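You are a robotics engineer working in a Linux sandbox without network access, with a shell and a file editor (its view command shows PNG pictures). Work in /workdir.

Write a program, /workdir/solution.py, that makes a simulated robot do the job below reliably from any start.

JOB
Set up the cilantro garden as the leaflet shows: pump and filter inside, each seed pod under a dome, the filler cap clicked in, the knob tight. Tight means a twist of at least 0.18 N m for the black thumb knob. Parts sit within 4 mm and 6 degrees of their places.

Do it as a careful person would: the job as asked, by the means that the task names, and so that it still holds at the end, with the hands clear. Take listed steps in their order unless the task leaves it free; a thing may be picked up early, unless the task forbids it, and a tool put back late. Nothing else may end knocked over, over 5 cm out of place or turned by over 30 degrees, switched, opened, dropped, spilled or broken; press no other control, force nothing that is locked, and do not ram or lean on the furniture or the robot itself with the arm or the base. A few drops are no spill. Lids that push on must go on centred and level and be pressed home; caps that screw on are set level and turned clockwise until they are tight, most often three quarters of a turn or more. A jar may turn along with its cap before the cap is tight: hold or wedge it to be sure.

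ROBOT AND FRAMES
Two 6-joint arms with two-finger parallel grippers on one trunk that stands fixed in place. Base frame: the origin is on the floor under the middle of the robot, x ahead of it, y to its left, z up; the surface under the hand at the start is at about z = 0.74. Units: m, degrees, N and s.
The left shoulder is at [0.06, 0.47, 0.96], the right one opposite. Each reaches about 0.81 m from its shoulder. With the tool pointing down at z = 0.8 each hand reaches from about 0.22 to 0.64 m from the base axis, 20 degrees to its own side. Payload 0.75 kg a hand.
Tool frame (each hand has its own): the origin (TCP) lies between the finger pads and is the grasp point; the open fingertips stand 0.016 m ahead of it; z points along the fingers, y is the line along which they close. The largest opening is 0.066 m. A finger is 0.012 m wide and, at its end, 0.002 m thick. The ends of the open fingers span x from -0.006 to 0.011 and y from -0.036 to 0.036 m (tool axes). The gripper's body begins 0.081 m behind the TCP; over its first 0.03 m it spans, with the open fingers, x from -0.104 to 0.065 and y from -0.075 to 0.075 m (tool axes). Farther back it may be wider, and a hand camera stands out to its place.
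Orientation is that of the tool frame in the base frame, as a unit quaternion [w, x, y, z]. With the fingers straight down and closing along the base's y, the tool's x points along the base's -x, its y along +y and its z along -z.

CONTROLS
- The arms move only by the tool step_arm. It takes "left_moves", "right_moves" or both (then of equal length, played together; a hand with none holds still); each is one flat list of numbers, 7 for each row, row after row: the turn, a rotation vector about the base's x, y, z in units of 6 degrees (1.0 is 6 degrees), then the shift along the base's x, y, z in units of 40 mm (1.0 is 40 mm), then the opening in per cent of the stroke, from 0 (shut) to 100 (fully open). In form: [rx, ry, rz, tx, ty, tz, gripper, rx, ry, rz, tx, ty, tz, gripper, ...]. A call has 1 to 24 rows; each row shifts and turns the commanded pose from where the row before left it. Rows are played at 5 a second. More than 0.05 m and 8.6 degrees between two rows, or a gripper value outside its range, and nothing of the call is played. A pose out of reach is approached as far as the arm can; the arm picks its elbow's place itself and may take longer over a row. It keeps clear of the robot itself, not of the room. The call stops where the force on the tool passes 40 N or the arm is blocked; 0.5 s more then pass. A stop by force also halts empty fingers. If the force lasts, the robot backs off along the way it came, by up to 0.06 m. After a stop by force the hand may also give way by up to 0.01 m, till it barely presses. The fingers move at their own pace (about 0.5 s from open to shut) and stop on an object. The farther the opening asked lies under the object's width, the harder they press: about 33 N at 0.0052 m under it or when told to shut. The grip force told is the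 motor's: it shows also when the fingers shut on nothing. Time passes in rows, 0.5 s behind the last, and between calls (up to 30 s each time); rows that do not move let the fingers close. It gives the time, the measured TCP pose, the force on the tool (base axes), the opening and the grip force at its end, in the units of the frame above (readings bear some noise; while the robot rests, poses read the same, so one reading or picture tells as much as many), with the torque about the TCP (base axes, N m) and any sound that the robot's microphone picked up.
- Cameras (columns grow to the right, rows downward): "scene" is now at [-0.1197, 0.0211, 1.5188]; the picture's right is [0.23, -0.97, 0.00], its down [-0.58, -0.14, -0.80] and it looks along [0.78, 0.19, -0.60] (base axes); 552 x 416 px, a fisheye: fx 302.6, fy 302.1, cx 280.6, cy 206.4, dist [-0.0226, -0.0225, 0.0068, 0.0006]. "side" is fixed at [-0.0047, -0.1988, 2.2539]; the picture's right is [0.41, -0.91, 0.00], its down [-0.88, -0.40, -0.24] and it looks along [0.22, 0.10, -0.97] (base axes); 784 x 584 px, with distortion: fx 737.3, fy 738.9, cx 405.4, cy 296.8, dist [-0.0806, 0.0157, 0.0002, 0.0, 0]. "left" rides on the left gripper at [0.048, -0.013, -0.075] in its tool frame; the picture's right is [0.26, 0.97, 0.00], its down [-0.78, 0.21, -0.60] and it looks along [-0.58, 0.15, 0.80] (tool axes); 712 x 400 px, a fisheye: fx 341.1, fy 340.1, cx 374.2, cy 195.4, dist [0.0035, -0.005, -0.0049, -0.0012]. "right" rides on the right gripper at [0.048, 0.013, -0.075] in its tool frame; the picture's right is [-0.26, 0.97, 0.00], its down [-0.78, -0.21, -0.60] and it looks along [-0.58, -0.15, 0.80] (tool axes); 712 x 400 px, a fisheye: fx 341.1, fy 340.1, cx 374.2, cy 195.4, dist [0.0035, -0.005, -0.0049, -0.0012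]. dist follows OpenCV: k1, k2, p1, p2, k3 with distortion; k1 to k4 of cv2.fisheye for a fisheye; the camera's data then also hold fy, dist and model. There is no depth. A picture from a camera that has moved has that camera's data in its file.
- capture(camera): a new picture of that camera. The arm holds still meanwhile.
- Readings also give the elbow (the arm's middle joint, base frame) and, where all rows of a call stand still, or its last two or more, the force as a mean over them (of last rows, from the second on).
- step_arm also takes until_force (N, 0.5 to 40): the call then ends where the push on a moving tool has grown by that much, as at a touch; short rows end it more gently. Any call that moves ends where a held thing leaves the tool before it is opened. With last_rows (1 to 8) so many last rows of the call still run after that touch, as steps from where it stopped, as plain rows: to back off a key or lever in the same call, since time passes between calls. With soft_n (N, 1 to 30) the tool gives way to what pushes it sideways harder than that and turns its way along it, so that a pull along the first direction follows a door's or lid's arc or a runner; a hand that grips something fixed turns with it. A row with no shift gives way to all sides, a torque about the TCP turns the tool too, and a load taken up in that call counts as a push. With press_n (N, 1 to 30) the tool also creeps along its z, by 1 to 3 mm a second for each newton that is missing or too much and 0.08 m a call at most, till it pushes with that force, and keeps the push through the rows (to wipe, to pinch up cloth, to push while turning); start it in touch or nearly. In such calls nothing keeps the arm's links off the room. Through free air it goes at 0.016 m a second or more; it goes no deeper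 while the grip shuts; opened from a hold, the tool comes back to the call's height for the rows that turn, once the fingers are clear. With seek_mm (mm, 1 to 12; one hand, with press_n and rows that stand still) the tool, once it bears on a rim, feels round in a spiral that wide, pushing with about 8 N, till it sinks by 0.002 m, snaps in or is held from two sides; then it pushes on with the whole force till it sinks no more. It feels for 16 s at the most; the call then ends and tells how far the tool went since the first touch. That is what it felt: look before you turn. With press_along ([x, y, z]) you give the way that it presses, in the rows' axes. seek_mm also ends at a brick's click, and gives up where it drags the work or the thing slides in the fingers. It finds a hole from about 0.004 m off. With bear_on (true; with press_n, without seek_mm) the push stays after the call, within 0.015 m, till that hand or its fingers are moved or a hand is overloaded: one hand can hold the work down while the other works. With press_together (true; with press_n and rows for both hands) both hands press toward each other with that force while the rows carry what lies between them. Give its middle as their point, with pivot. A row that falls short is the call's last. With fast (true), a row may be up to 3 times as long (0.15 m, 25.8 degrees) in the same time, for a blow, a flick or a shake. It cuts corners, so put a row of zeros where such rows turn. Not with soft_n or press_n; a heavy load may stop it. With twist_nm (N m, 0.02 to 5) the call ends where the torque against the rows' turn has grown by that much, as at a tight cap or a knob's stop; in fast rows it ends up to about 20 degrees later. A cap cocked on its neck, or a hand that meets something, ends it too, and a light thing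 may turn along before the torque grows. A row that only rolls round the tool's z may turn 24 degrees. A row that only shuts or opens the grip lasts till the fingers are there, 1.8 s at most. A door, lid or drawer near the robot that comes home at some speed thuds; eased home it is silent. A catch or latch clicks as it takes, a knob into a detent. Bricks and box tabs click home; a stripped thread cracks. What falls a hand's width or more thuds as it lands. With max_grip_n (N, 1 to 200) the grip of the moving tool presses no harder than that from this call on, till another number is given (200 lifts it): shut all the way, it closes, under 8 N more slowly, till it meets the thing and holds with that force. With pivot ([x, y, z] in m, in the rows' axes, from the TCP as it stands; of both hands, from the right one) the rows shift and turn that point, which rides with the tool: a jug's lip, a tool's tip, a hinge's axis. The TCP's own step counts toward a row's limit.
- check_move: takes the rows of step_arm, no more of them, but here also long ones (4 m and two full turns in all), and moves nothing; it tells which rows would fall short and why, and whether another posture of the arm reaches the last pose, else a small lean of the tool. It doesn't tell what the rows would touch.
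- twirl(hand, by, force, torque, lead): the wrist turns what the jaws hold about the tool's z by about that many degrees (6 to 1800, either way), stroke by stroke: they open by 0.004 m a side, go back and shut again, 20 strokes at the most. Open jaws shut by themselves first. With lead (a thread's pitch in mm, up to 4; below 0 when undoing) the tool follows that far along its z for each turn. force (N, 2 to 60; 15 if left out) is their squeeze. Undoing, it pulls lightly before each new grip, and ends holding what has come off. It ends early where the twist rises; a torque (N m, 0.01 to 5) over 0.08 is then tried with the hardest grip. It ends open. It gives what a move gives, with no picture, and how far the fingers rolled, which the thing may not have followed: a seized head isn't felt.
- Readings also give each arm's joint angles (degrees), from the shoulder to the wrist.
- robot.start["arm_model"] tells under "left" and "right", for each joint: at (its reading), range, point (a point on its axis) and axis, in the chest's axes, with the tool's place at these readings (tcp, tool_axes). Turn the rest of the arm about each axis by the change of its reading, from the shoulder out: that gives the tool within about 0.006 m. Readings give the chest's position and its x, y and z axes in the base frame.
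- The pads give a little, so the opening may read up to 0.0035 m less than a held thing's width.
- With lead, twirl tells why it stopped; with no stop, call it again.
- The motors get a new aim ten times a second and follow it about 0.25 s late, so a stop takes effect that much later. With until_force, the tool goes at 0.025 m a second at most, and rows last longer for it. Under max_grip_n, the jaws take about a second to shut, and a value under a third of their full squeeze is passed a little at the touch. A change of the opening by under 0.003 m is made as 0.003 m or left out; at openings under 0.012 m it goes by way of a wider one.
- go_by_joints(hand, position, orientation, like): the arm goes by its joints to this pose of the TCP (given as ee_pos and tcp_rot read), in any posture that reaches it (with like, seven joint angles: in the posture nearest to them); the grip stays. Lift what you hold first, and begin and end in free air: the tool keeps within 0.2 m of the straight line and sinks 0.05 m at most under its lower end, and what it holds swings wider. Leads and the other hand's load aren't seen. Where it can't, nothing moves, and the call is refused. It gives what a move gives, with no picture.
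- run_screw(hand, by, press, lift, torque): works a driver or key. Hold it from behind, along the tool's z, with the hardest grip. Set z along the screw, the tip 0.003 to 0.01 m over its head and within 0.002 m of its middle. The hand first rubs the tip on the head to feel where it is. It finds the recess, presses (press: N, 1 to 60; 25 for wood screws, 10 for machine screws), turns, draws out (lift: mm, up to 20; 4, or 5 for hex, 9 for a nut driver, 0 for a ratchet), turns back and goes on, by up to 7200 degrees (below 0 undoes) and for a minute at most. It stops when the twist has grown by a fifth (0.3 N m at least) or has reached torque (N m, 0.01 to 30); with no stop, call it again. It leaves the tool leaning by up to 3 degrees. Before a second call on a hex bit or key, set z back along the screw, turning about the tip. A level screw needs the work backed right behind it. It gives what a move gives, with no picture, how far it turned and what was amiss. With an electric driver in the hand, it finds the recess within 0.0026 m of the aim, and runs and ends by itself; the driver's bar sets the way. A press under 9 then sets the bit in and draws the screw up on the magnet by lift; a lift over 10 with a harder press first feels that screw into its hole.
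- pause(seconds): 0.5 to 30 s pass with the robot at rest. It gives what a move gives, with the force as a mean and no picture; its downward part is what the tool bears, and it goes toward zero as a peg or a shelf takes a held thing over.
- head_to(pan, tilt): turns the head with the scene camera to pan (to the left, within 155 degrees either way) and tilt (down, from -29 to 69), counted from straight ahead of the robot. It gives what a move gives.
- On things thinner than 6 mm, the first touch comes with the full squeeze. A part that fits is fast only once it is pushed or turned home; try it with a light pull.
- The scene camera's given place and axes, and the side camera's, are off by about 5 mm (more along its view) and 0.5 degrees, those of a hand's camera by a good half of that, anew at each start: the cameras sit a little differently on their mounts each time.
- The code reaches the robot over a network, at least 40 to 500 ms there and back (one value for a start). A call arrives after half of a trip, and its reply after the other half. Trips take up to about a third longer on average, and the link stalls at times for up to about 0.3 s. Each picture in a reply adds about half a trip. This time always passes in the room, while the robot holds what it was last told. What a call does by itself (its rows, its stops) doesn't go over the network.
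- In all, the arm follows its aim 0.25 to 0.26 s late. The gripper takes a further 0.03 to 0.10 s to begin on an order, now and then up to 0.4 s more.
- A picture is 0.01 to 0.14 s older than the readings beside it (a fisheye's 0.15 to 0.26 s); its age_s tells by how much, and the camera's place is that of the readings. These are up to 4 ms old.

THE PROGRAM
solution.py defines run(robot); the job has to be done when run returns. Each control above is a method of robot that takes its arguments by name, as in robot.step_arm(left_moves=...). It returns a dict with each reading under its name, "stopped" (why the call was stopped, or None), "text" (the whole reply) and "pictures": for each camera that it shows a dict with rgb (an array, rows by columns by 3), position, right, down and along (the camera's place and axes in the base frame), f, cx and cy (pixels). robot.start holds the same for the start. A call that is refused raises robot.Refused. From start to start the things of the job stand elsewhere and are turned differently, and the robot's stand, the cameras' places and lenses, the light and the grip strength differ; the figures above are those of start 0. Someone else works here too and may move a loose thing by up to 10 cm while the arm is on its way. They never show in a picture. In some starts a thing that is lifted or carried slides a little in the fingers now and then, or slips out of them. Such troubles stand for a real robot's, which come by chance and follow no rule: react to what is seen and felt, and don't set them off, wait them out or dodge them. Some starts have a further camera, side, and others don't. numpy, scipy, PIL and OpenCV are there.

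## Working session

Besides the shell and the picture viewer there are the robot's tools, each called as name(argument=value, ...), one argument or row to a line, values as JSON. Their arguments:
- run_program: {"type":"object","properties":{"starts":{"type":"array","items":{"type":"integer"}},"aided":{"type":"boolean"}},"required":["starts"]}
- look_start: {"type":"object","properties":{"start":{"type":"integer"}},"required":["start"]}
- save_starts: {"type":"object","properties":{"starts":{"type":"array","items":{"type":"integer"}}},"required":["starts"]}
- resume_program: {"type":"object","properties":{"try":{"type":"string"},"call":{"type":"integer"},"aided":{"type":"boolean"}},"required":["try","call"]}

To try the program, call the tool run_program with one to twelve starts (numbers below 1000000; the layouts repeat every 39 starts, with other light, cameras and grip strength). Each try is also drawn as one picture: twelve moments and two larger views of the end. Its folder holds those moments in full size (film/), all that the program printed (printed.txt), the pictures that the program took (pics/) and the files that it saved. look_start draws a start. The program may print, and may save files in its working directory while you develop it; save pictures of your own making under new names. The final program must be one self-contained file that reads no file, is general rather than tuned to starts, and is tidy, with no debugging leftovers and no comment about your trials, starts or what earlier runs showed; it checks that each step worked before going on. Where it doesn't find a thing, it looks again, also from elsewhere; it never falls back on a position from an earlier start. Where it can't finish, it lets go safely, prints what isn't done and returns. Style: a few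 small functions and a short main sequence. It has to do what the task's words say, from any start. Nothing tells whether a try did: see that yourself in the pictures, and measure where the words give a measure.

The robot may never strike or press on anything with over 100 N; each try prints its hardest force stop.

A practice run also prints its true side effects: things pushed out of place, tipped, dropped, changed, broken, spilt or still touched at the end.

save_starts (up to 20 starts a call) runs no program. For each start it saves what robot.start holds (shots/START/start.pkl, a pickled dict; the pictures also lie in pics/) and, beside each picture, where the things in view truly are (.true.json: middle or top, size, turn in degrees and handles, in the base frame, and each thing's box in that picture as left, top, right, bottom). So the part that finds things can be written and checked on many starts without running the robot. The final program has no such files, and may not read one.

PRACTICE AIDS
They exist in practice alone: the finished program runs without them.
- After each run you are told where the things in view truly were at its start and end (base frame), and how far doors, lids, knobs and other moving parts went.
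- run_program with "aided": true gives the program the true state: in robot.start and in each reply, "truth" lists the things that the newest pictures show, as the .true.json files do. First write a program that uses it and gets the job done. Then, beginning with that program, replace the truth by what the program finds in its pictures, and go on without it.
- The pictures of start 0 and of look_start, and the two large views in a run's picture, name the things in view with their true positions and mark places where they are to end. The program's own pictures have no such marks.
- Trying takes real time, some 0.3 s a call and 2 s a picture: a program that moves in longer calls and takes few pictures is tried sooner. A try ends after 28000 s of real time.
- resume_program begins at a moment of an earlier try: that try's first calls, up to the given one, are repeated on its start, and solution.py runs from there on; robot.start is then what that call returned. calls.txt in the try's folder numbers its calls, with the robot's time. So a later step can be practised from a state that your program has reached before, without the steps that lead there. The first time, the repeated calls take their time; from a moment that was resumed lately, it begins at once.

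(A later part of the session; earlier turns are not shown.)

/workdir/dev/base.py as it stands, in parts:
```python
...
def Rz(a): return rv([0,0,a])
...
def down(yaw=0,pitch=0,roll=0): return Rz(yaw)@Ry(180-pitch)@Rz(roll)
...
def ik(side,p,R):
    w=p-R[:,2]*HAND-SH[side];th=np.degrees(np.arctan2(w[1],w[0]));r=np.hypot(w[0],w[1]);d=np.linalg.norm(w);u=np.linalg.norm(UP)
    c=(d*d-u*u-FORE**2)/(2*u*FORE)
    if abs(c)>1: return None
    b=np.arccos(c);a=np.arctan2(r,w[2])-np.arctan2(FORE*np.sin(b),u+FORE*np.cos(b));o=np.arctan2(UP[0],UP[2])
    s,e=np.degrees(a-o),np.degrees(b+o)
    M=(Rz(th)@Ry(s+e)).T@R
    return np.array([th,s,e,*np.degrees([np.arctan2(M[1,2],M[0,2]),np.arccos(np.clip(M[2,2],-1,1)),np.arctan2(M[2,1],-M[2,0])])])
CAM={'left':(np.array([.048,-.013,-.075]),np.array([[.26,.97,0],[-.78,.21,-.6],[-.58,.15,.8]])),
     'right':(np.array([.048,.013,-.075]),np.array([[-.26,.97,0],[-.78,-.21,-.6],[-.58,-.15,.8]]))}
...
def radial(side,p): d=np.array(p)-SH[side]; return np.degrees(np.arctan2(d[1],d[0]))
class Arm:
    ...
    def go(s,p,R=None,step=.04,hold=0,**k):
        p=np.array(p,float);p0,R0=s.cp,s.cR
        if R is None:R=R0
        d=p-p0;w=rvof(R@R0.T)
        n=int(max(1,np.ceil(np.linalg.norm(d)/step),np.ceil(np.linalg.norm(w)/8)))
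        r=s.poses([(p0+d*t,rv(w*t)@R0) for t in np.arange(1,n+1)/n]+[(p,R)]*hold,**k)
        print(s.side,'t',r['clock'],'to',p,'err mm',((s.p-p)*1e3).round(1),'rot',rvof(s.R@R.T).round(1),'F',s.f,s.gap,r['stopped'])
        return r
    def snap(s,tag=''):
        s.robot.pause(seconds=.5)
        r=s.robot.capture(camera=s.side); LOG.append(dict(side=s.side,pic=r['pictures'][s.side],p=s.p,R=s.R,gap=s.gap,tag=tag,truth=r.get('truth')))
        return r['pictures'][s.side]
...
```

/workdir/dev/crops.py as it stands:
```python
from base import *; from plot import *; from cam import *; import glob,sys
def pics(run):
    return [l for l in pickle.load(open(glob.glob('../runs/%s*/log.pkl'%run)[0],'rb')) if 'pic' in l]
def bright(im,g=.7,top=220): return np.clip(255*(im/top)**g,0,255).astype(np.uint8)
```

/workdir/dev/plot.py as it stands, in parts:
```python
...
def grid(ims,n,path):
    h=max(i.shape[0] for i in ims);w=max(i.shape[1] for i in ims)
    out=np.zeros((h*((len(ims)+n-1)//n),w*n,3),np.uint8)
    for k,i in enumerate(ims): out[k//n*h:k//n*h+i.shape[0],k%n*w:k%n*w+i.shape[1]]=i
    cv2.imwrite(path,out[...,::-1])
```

View /workdir/tmp/m.png

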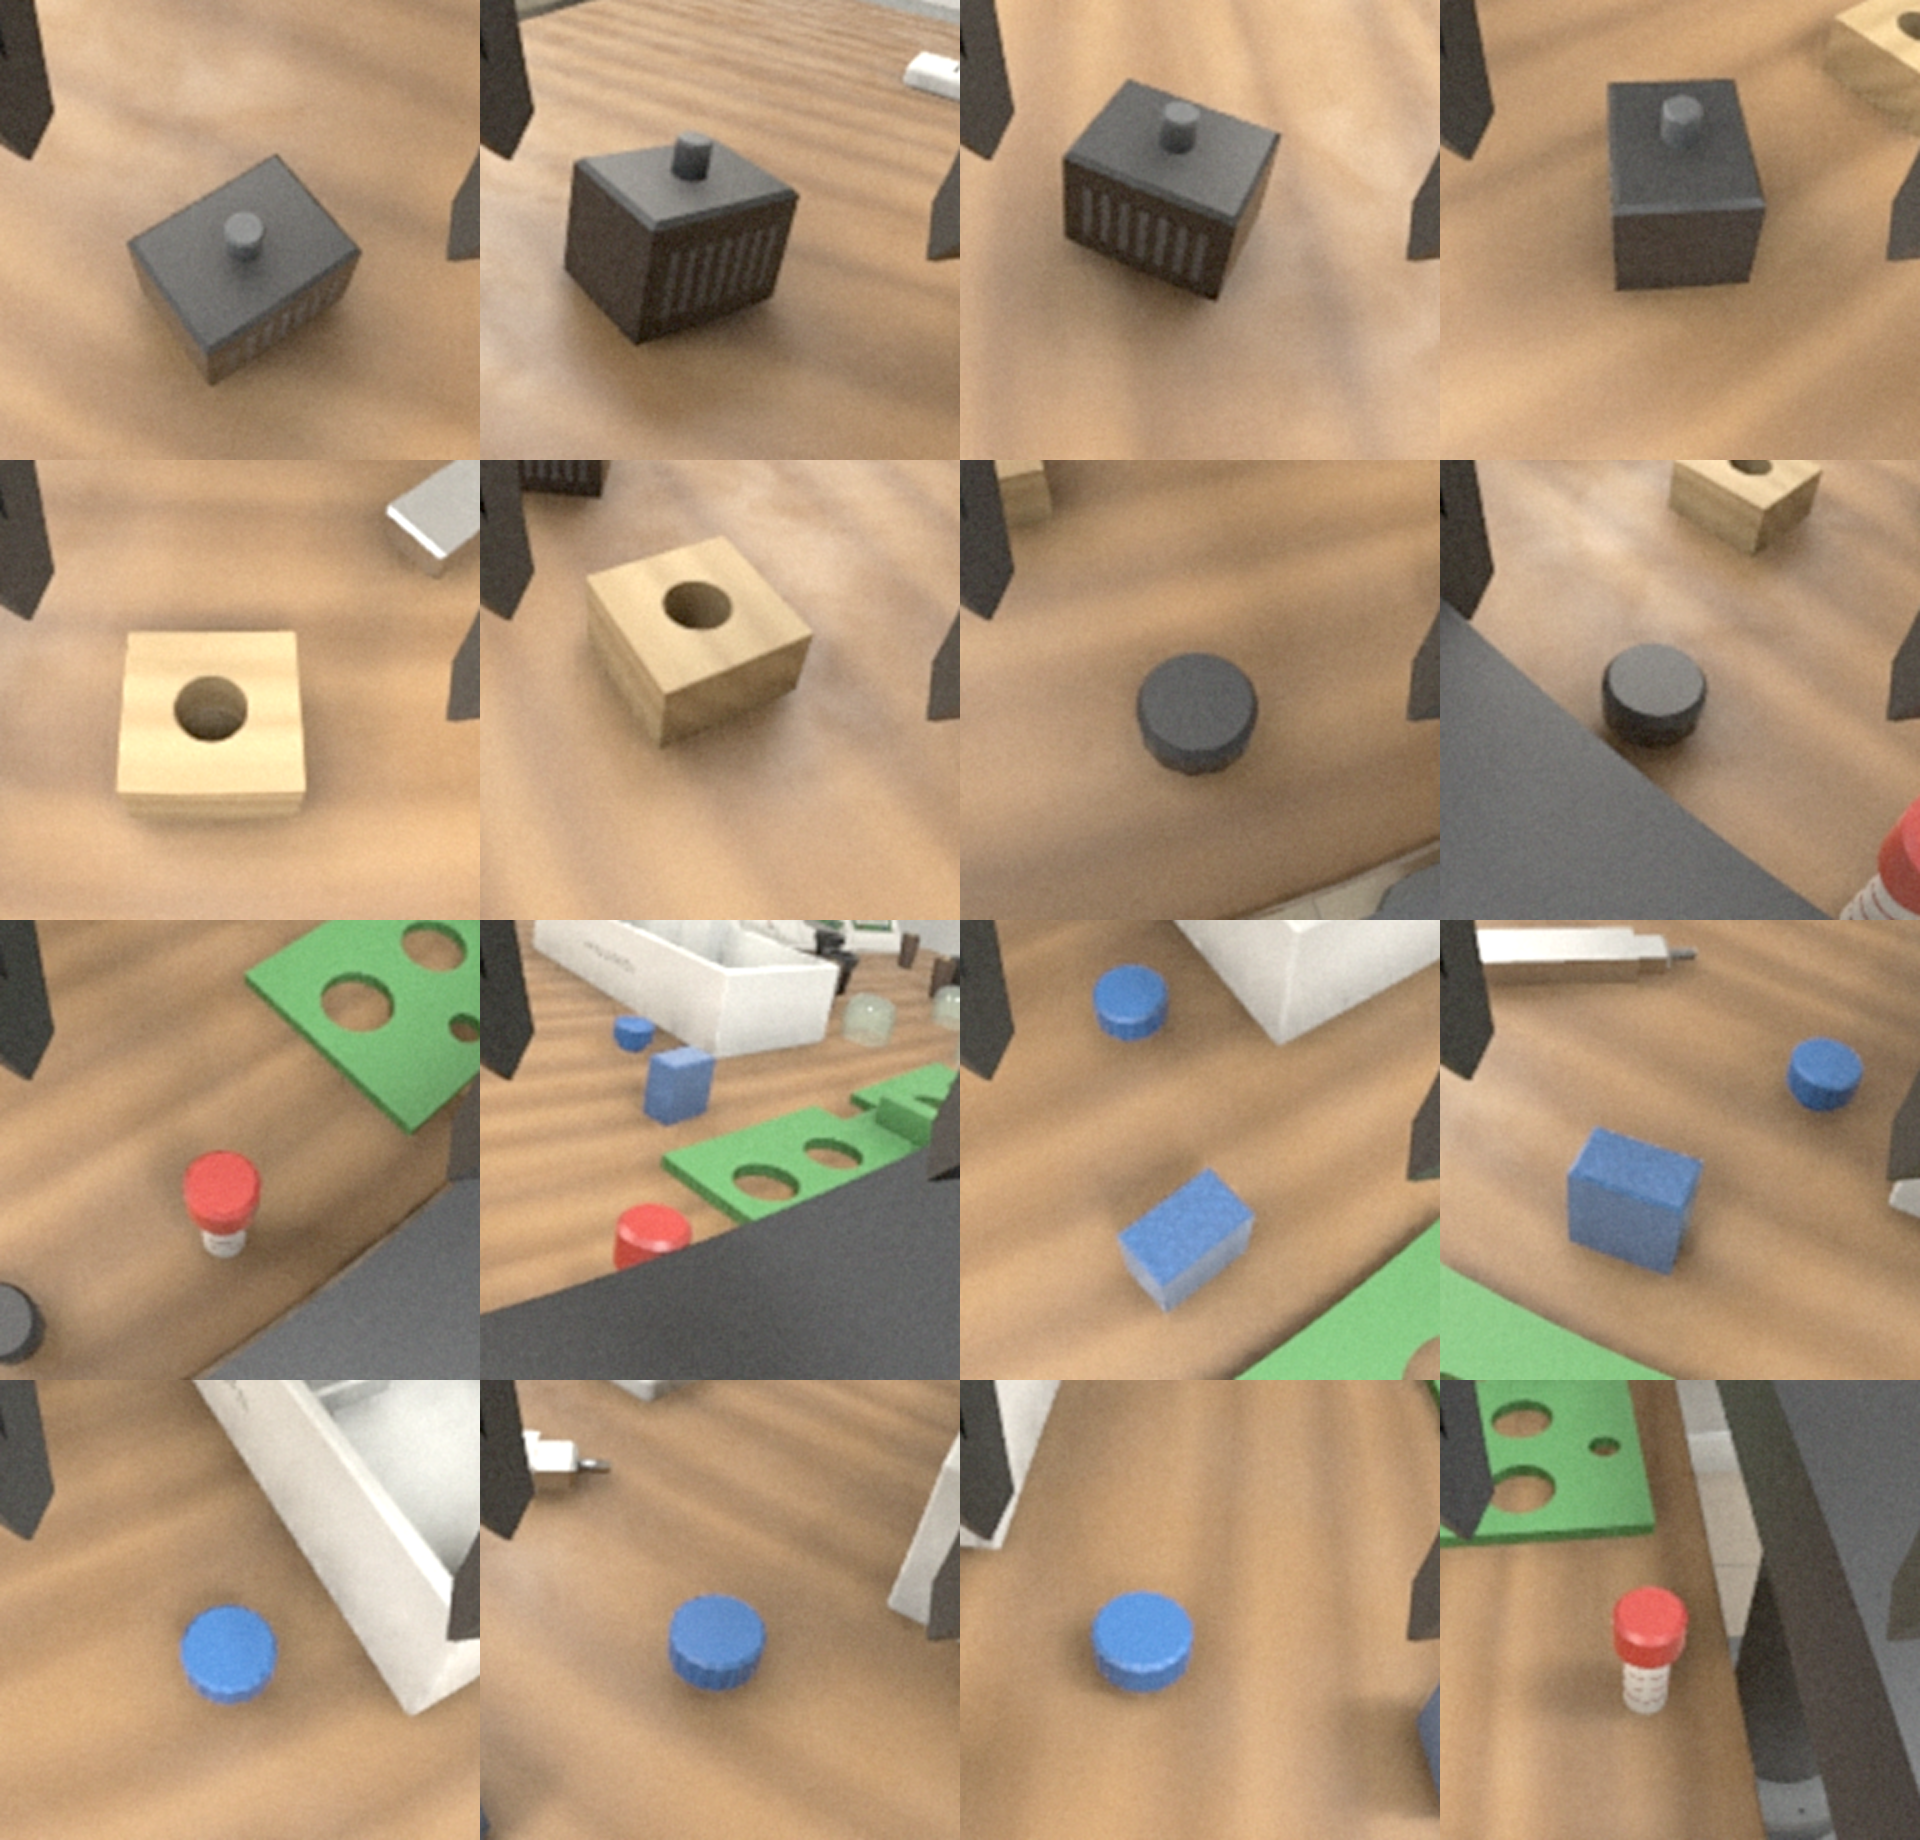

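View /workdir/tmp/m2.png

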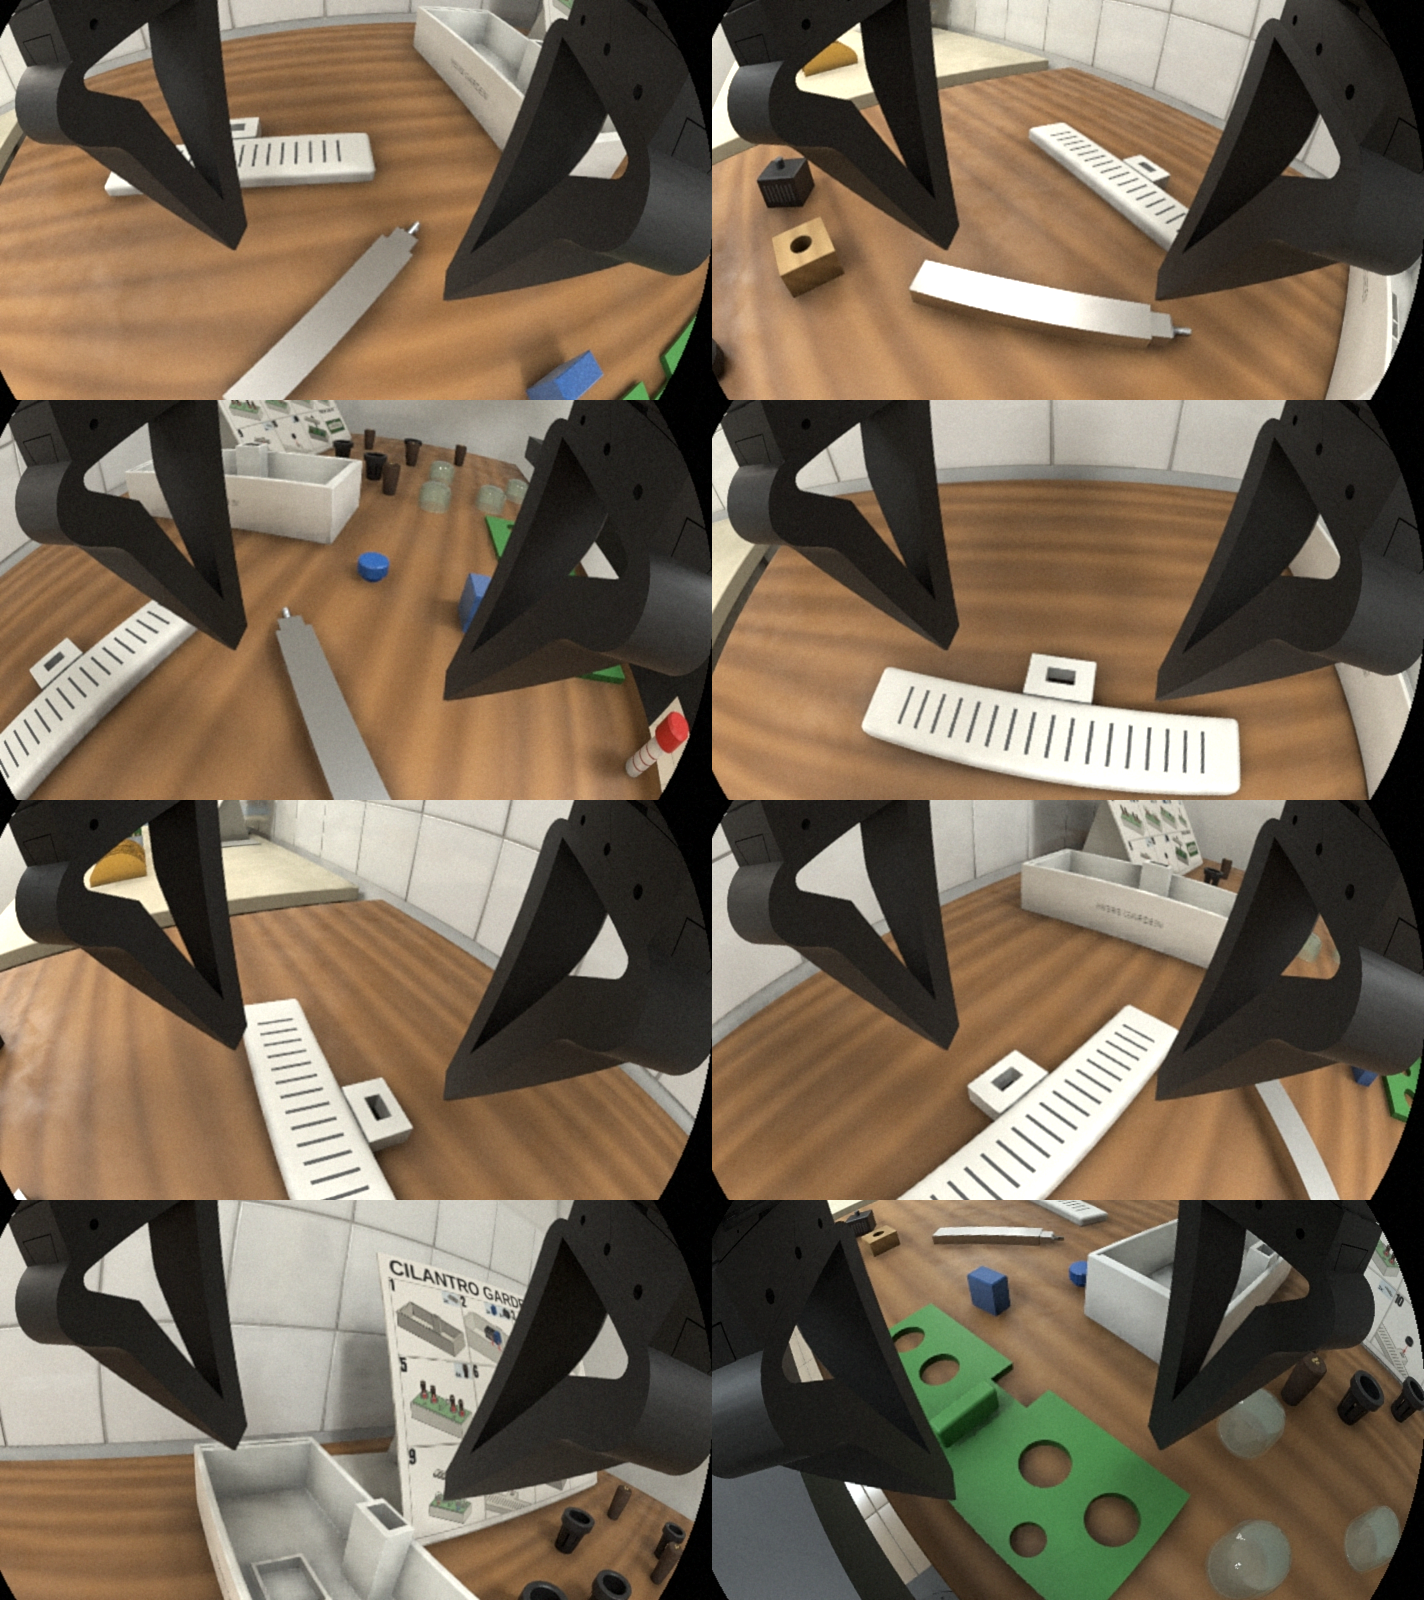

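```bash
cd /workdir; cat dev/base.py > solution.py; cat >> solution.py <<'EOF'
import time
def main(robot):
    a=Arm(robot,'left');b=Arm(robot,'right')
    rng=np.random.default_rng(1)
    print(a.r['text'])
    for arm,other,sg in ((a,b,1),(b,a,-1)):
        t0=time.time()
        other.go([.3,-.45*sg,1.0],down(0))
        print('time go',time.time()-t0)
        n=0
        while n<16:
            c=np.array([.40,.03,.78])+rng.uniform(-1,1,3)*[.06,.08,0]
            yaw=radial(arm.side,c)+rng.uniform(-70,70);pitch=rng.uniform(-15,35)
            R=down(yaw,pitch);d=np.array([-.3,0,1]);d/=np.linalg.norm(d)
            p=c-R@(CAM[arm.side][0]+d*rng.uniform(.17,.33))
            q=ik(arm.side,p,R)
            if q is None or p[2]<.875 or q[2]<25 or abs(q[3])>70 or q[4]>120 or q[4]<20 or p[0]<.25: continue
            n+=1
            t0=time.time();arm.go(p,R);t1=time.time();arm.snap('tank');print('time',t1-t0,time.time()-t1)
    t0=time.time();r=robot.capture(camera='scene');print('time scene',time.time()-t0)
    b.go([.3,-.45,1.0],down(0))
    t=r['truth'][0];print(t)
    c=np.array(t['centre']);T=Rz(t['yaw'])
    e=[c+T@[s*.149,0,0] for s in(1,-1)];e=min(e,key=lambda e:-e[1]);e[2]=.88
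    R=down(t['yaw']+90,0)
    a.go(e,R,hold=2);a.snap('above')
    e[2]=.805;a.go(e,R,hold=2);a.snap('at')
    a.grip=0;a.go(e,R,hold=5);print(a.r['text'])
    for dz in (.005,.01,.02,.03):
        a.go(e+[0,0,dz],R,hold=4);print(a.r['truth'][0],a.r['left_mean force'],a.r['left_torque'])
    a.go(e,R,hold=2)
    a.go(e+[.1,0.0,0],Rz(-40)@R,step=.01,hold=2);print(a.r['truth'][0]);a.snap('moved')
    a.grip=100;a.go(a.cp,hold=4);a.go(a.cp+[0,0,.1]);robot.capture(camera='scene')
EOF
```

```text
(no output)
```

run_program(
  starts=[9],
  aided=true,
)

```text
start 9: the program ran to its end; ended at 136 s after 118 calls; force stops 1, the hardest at 40 N; side effects: none; picture: runs/007_start9/film.png
truly, at the start (base frame, m): garden tank middle [0.427, 0.03, 0.78], turned -90.0 degrees; water pump middle [0.633, 0.193, 0.762], turned -51.0 degrees; blue filter middle [0.228, 0.486, 0.759], turned 164.0 degrees; green deck middle [0.249, 0.027, 0.755], turned -95.0 degrees; net basket middle [0.453, -0.238, 0.762], turned -133.0 degrees; cilantro seed pod middle [0.388, -0.378, 0.764], turned -36.0 degrees; clear dome middle [0.569, -0.04, 0.759], turned -158.0 degrees; net basket middle [0.544, -0.423, 0.762], turned -66.0 degrees; cilantro seed pod middle [0.472, -0.161, 0.764], turned -2.0 degrees; clear dome middle [0.265, -0.349, 0.759], turned 147.0 degrees; net basket middle [0.49, -0.345, 0.762], turned -137.0 degrees; cilantro seed pod middle [0.55, -0.131, 0.764], turned 22.0 degrees; clear dome middle [0.373, -0.231, 0.759], turned -66.0 degrees; net basket middle [0.39, -0.505, 0.762], turned 77.0 degrees; cilantro seed pod middle [0.412, -0.154, 0.764], turned -168.0 degrees; clear dome middle [0.291, -0.223, 0.759], turned -69.0 degrees
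truly, at the end (base frame, m): garden tank middle [0.453, 0.021, 0.78], turned -91.0 degrees; water pump middle [0.633, 0.193, 0.762], turned -51.0 degrees; blue filter middle [0.228, 0.486, 0.759], turned 164.0 degrees; green deck middle [0.249, 0.027, 0.755], turned -95.0 degrees; net basket middle [0.453, -0.238, 0.762], turned -133.0 degrees; cilantro seed pod middle [0.388, -0.378, 0.764], turned -36.0 degrees; clear dome middle [0.569, -0.04, 0.759], turned -158.0 degrees; net basket middle [0.544, -0.423, 0.762], turned -66.0 degrees; cilantro seed pod middle [0.472, -0.161, 0.764], turned -2.0 degrees; clear dome middle [0.265, -0.349, 0.759], turned 147.0 degrees; net basket middle [0.49, -0.345, 0.762], turned -137.0 degrees; cilantro seed pod middle [0.55, -0.131, 0.764], turned 22.0 degrees; clear dome middle [0.373, -0.231, 0.759], turned -66.0 degrees; net basket middle [0.39, -0.505, 0.762], turned 77.0 degrees; cilantro seed pod middle [0.412, -0.154, 0.764], turned -168.0 degrees; clear dome middle [0.291, -0.223, 0.759], turned -69.0 degrees
```

```bash
cd /workdir/dev; grep "^time" ../runs/007*/log.txt | head -8;  tail -48 ../runs/007*/log.txt | grep -v "^right_\|^chest\|^head"| cut -c1-220;  python3 -c "
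from crops import *
P=pics('007')
ims=[cv2.resize(bright(p['pic']['rgb'][::-1,::-1],1,230),None,fx=.5,fy=.5,interpolation=cv2.INTER_AREA) for p in P]
grid(ims,5,'../tmp/m.png')
"
```

```text
time go 2.6822285652160645
time 1.1508550643920898 3.7549753189086914
time 4.3116302490234375 3.7870359420776367
time 2.4345531463623047 3.1511597633361816
time 1.7095437049865723 4.163322925567627
time 2.7078418731689453 3.466470718383789
time 3.7037642002105713 4.131864309310913
time 2.655596971511841 3.456043004989624
right t 101.3 to [ 0.3599 -0.0081  0.9521] err mm [-2.3 -4.  -1.4] rot [0.2 1.4 0.3] F [-3.4 -4.7 -2. ] 0.066 None
time 1.4283225536346436 3.2073118686676025
right t 104.8 to [ 0.4598 -0.0767  0.941 ] err mm [-1.6 -4.4 -1. ] rot [-0.9  2.2 -0.4] F [-5.3 -5.2 -1.2] 0.066 None
time 2.96706485748291 2.677468776702881
right t 109.9 to [ 0.3969 -0.0563  0.879 ] err mm [ 1.2 -5.6 -0.6] rot [-0.6 -0.1  0.2] F [-4.7 -4.4 -1.2] 0.066 None
time 3.3298118114471436 2.8775827884674072
time scene 1.3187906742095947
right t 114.1 to [ 0.3  -0.45  1.  ] err mm [3.2 3.1 4.9] rot [ 0.8  0.1 -0.1] F [2.  0.3 0.8] 0.066 None
{'name': 'garden tank', 'centre': [0.455, 0.019, 0.78], 'size': [0.304, 0.12, 0.08], 'yaw': -91.0, 'tilt': 0, 'foot_top_z': [0.74, 0.82]}
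left t 116.9 to [0.4576 0.168  0.88  ] err mm [-5.1  1.8  1.4] rot [-0.1  0.2  2.8] F [-3.   2.7 -0.3] 0.066 None
left t 119.6 to [0.4576 0.168  0.805 ] err mm [-3.4  0.8  5.8] rot [-0.3 -0.3  2.7] F [ 1.5 -0.2  1.6] 0.066 None
left t 123.1 to [0.4576 0.168  0.805 ] err mm [-4.1  0.   5. ] rot [-0.5 -0.2  2.7] F [-0.1  0.5  4.2] 0.0118 None
clock: 123.1
left_ee_pos: [0.4535, 0.168, 0.81]
left_tcp_rot: [0.002, -0.015, 1.0, -0.004]
left_force: [-0.1, 0.5, 4.2]
left_mean force: [-0.13, 0.28, 2.97]
left_torque: [-0.12, -0.04, -0.09]
left_finger_gap: 0.0118
left_grip_force: 32.4
left_joint angles: [37.4, 38.5, 0.0, 80.9, 0.3, 60.1, 38.9]
left_elbow: [0.2451, 0.328, 1.1582]
left joints allow a turn about the tool's z of: [210.0, -130.0]
left t 124.7 to [0.4576 0.168  0.81  ] err mm [-5.3 -0.2  0.1] rot [-0.3  0.   2.8] F [-0.3 -1.  -1.7] 0.0118 None
{'name': 'garden tank', 'centre': [0.454, 0.02, 0.78], 'size': [0.304, 0.12, 0.08], 'yaw': -90.0, 'tilt': 0, 'foot_top_z': [0.74, 0.82]} [-0.23, -0.36, -2.61] [-0.38, 0.02, -0.05]
left t 126.3 to [0.4576 0.168  0.815 ] err mm [-7.3 -0.5 -4.7] rot [0.  0.5 2.9] F [-0.5 -0.6 -5. ] 0.0118 None
{'name': 'garden tank', 'centre': [0.453, 0.02, 0.78], 'size': [0.304, 0.12, 0.08], 'yaw': -90.0, 'tilt': 0, 'foot_top_z': [0.74, 0.82]} [-0.12, -1.12, -4.91] [-0.39, -0.36, 0.15]
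left t 127.9 to [0.4576 0.168  0.825 ] err mm [ -8.7  -0.1 -11.5] rot [0.5 1.  2.9] F [ 0.6 -3.3 -7.8] 0.0118 None
{'name': 'garden tank', 'centre': [0.452, 0.02, 0.781], 'size': [0.304, 0.12, 0.08], 'yaw': -90.0, 'tilt': 1, 'foot_top_z': [0.74, 0.823]} [0.77, -2.75, -6.74] [-0.22, -0.33, 0.21]
left t 129.5 to [0.4576 0.168  0.835 ] err mm [ -8.9   4.5 -11.5] rot [1.3 1.4 2.8] F [ 0.5  0.  -0.4] 0.0057 None
{'name': 'garden tank', 'centre': [0.451, 0.022, 0.78], 'size': [0.304, 0.12, 0.08], 'yaw': -90.0, 'tilt': 0, 'foot_top_z': [0.74, 0.82]} [0.49, -0.48, -2.1] [0.02, 0.05, 0.05]
left t 130.7 to [0.4576 0.168  0.805 ] err mm [-6.   4.  17.8] rot [0.8 0.5 2.7] F [-12.7  10.3  25.5] 0.0057 None
left t 131.8 to [0.5576 0.168  0.805 ] err mm [-104.2    3.8   18. ] rot [ 0.7  0.8 41.8] F [ 0.4 -1.   0.4] 0.0057 stopped in row 3 (left hand): the force on the tool passed its limit at 40 N (the readings are from afte
{'name': 'garden tank', 'centre': [0.453, 0.021, 0.78], 'size': [0.304, 0.12, 0.08], 'yaw': -91.0, 'tilt': 0, 'foot_top_z': [0.74, 0.82]}
left t 135.0 to [0.5576 0.168  0.805 ] err mm [-104.3    3.4   18. ] rot [ 0.5  0.8 42. ] F [-0.4 -0.3 -0.4] 0.066 None
left t 136.2 to [0.5576 0.168  0.905 ] err mm [-104.5    3.8    5.7] rot [ 1.7  1.5 41.9] F [ 0.1 -0.2 -2.6] 0.066 None
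```

View /workdir/tmp/m.png

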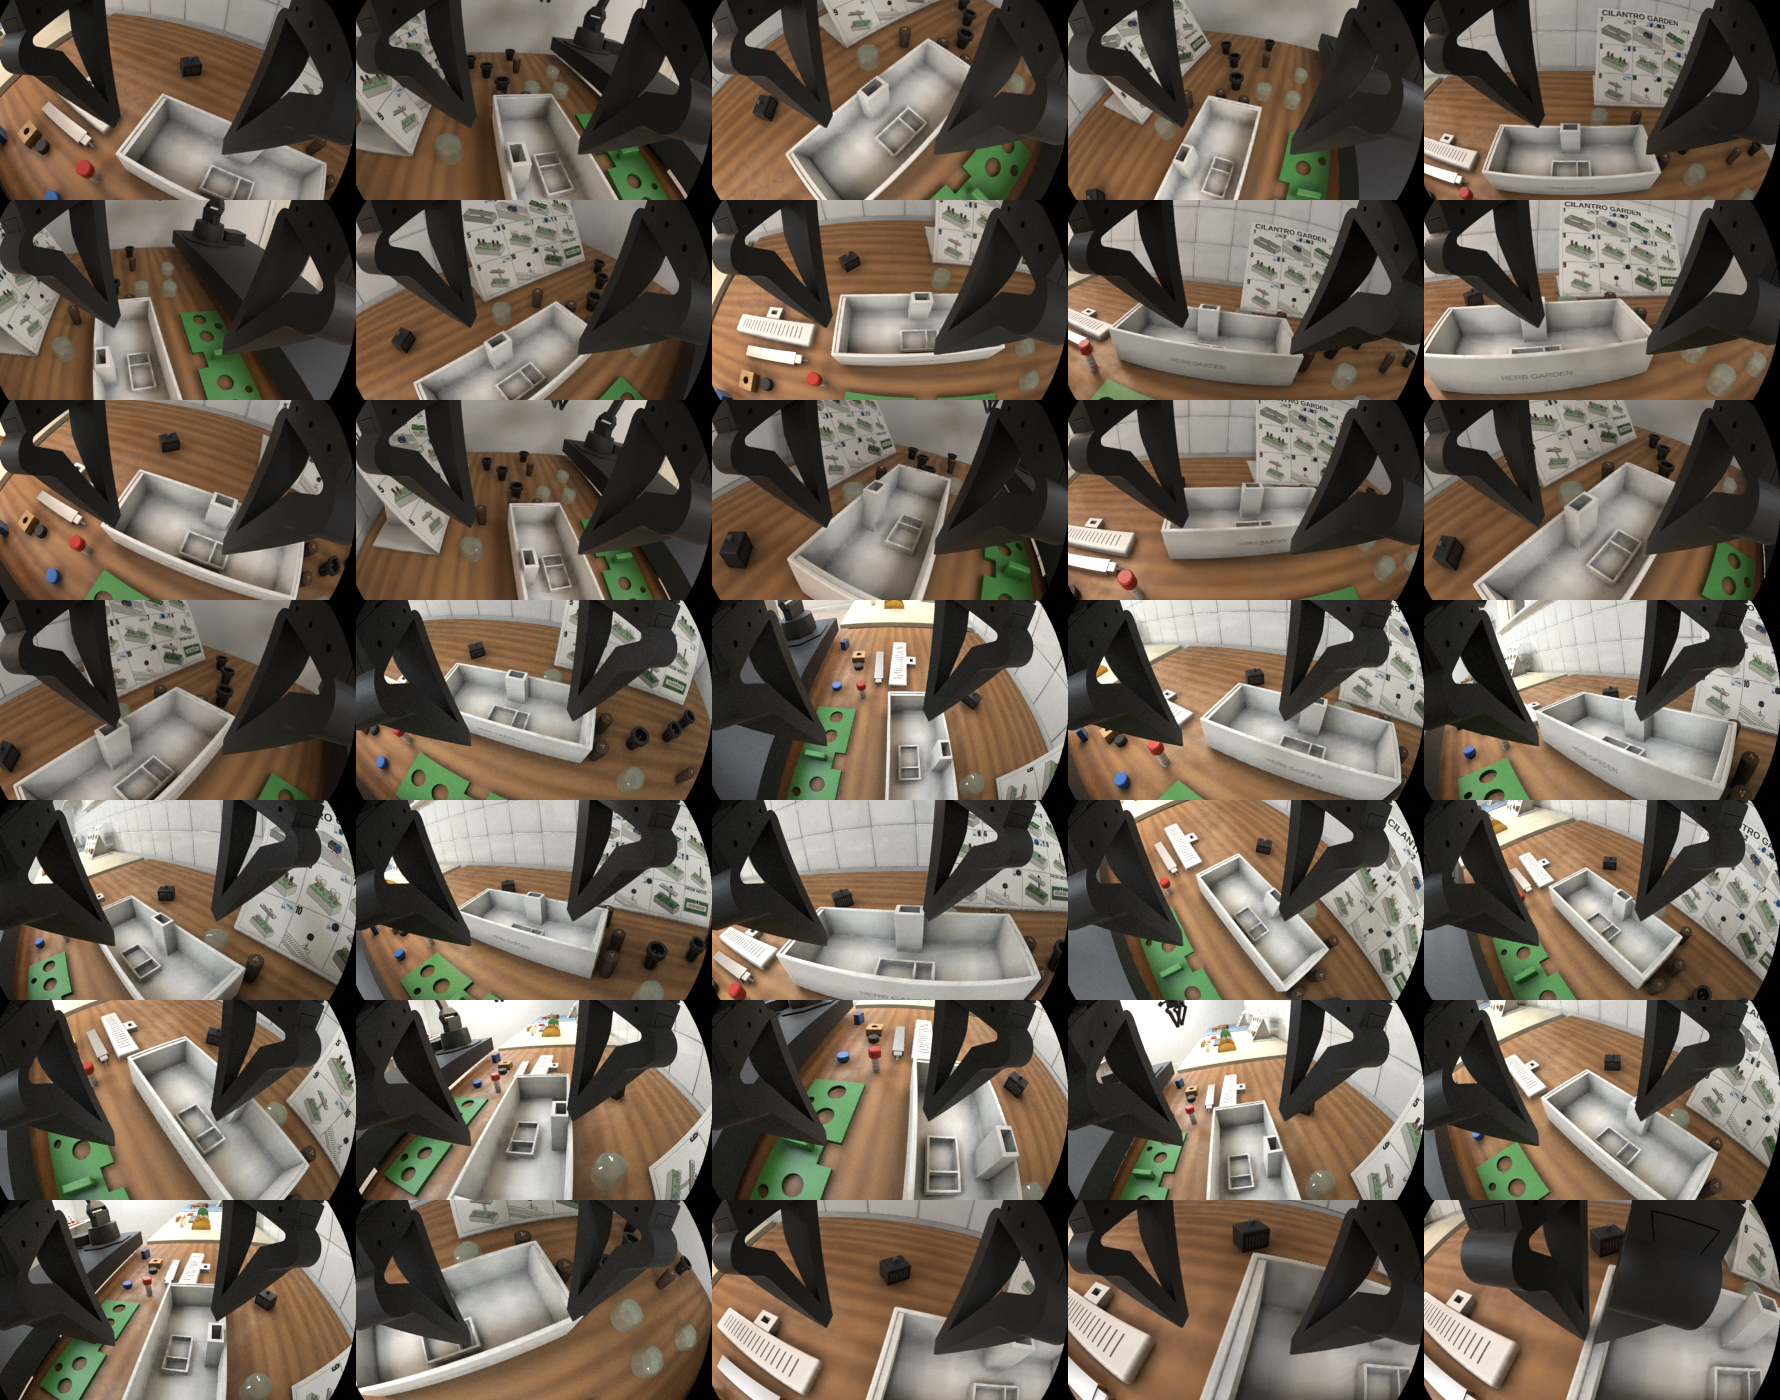

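```bash
cd /workdir/dev; python3 -c "
from crops import *
P=pics('007')
def c(i,x,y,w=300,h=220,f=3): return cv2.resize(bright(P[i]['pic']['rgb'][::-1,::-1][y:y+h,x:x+w],1.5,230),None,fx=f,fy=f,interpolation=cv2.INTER_CUBIC)
grid([c(2,230,130),c(27,330,180),c(33,250,80),c(22,400,180)],2,'../tmp/m.png')
"
```

```text
(no output)
```

View /workdir/tmp/m.png

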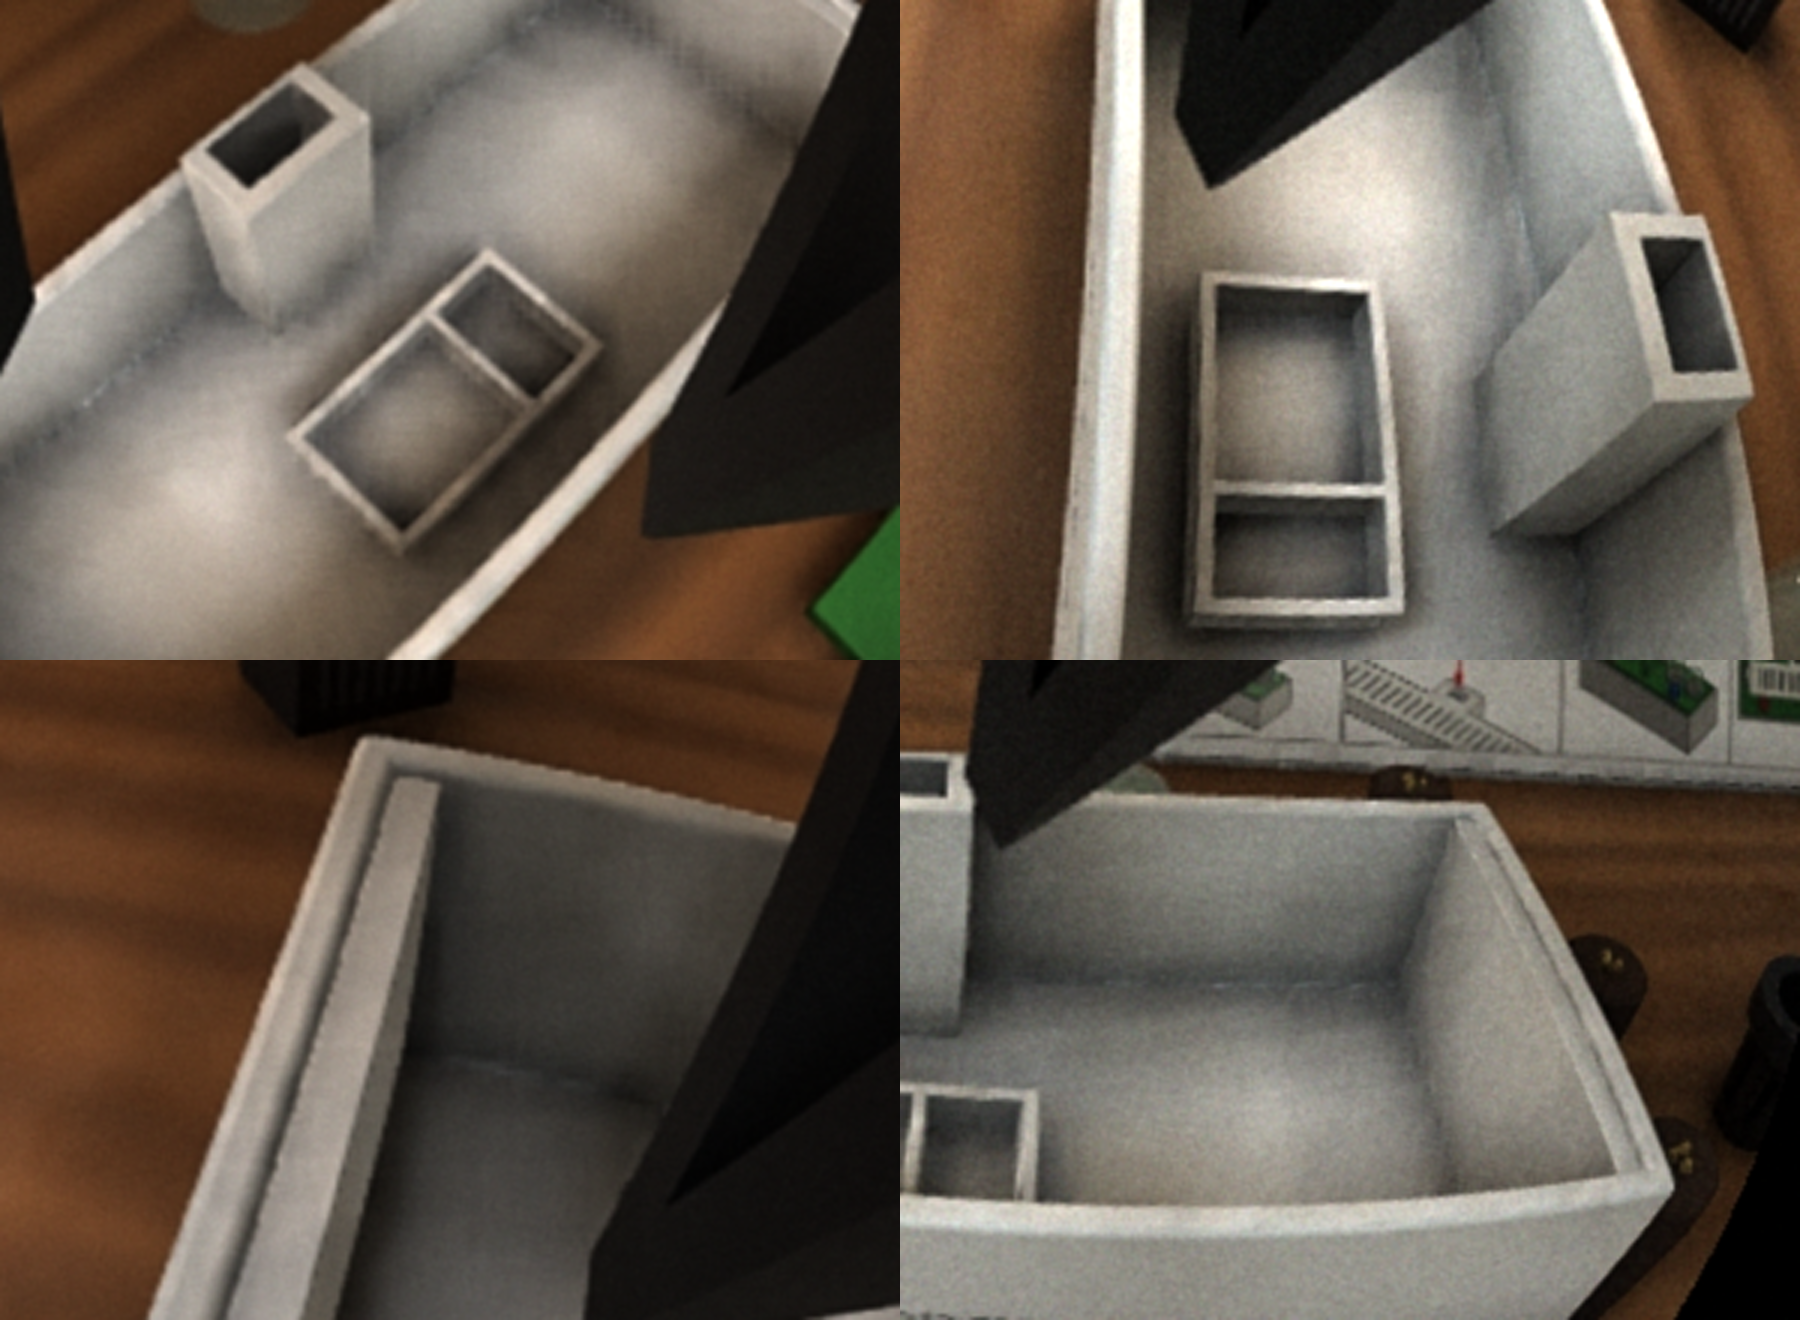

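```bash
cd /workdir/dev; python3 -c "
from crops import *
P=pics('006')
print([(p['gap']) for p in P[39:]])
def g(i):
    im=cv2.resize(bright(P[i]['pic']['rgb'],.45,230),None,fx=2,fy=2,interpolation=cv2.INTER_CUBIC)
    for x in range(0,712,50):
        cv2.putText(im,str(x),(2*x-10,12),0,.4,(255,255,0))
        for y in range(0,400,50): cv2.circle(im,(2*x,2*y),1,(255,255,0),-1)
    for y in range(0,400,50): cv2.putText(im,str(y),(0,2*y+4),0,.4,(255,255,0))
    return im
grid([g(35),g(42)],1,'../tmp/m.png')
"
```

```text
[0.066, 0.053, 0.04, 0.026, 0.013, 0.0]
```

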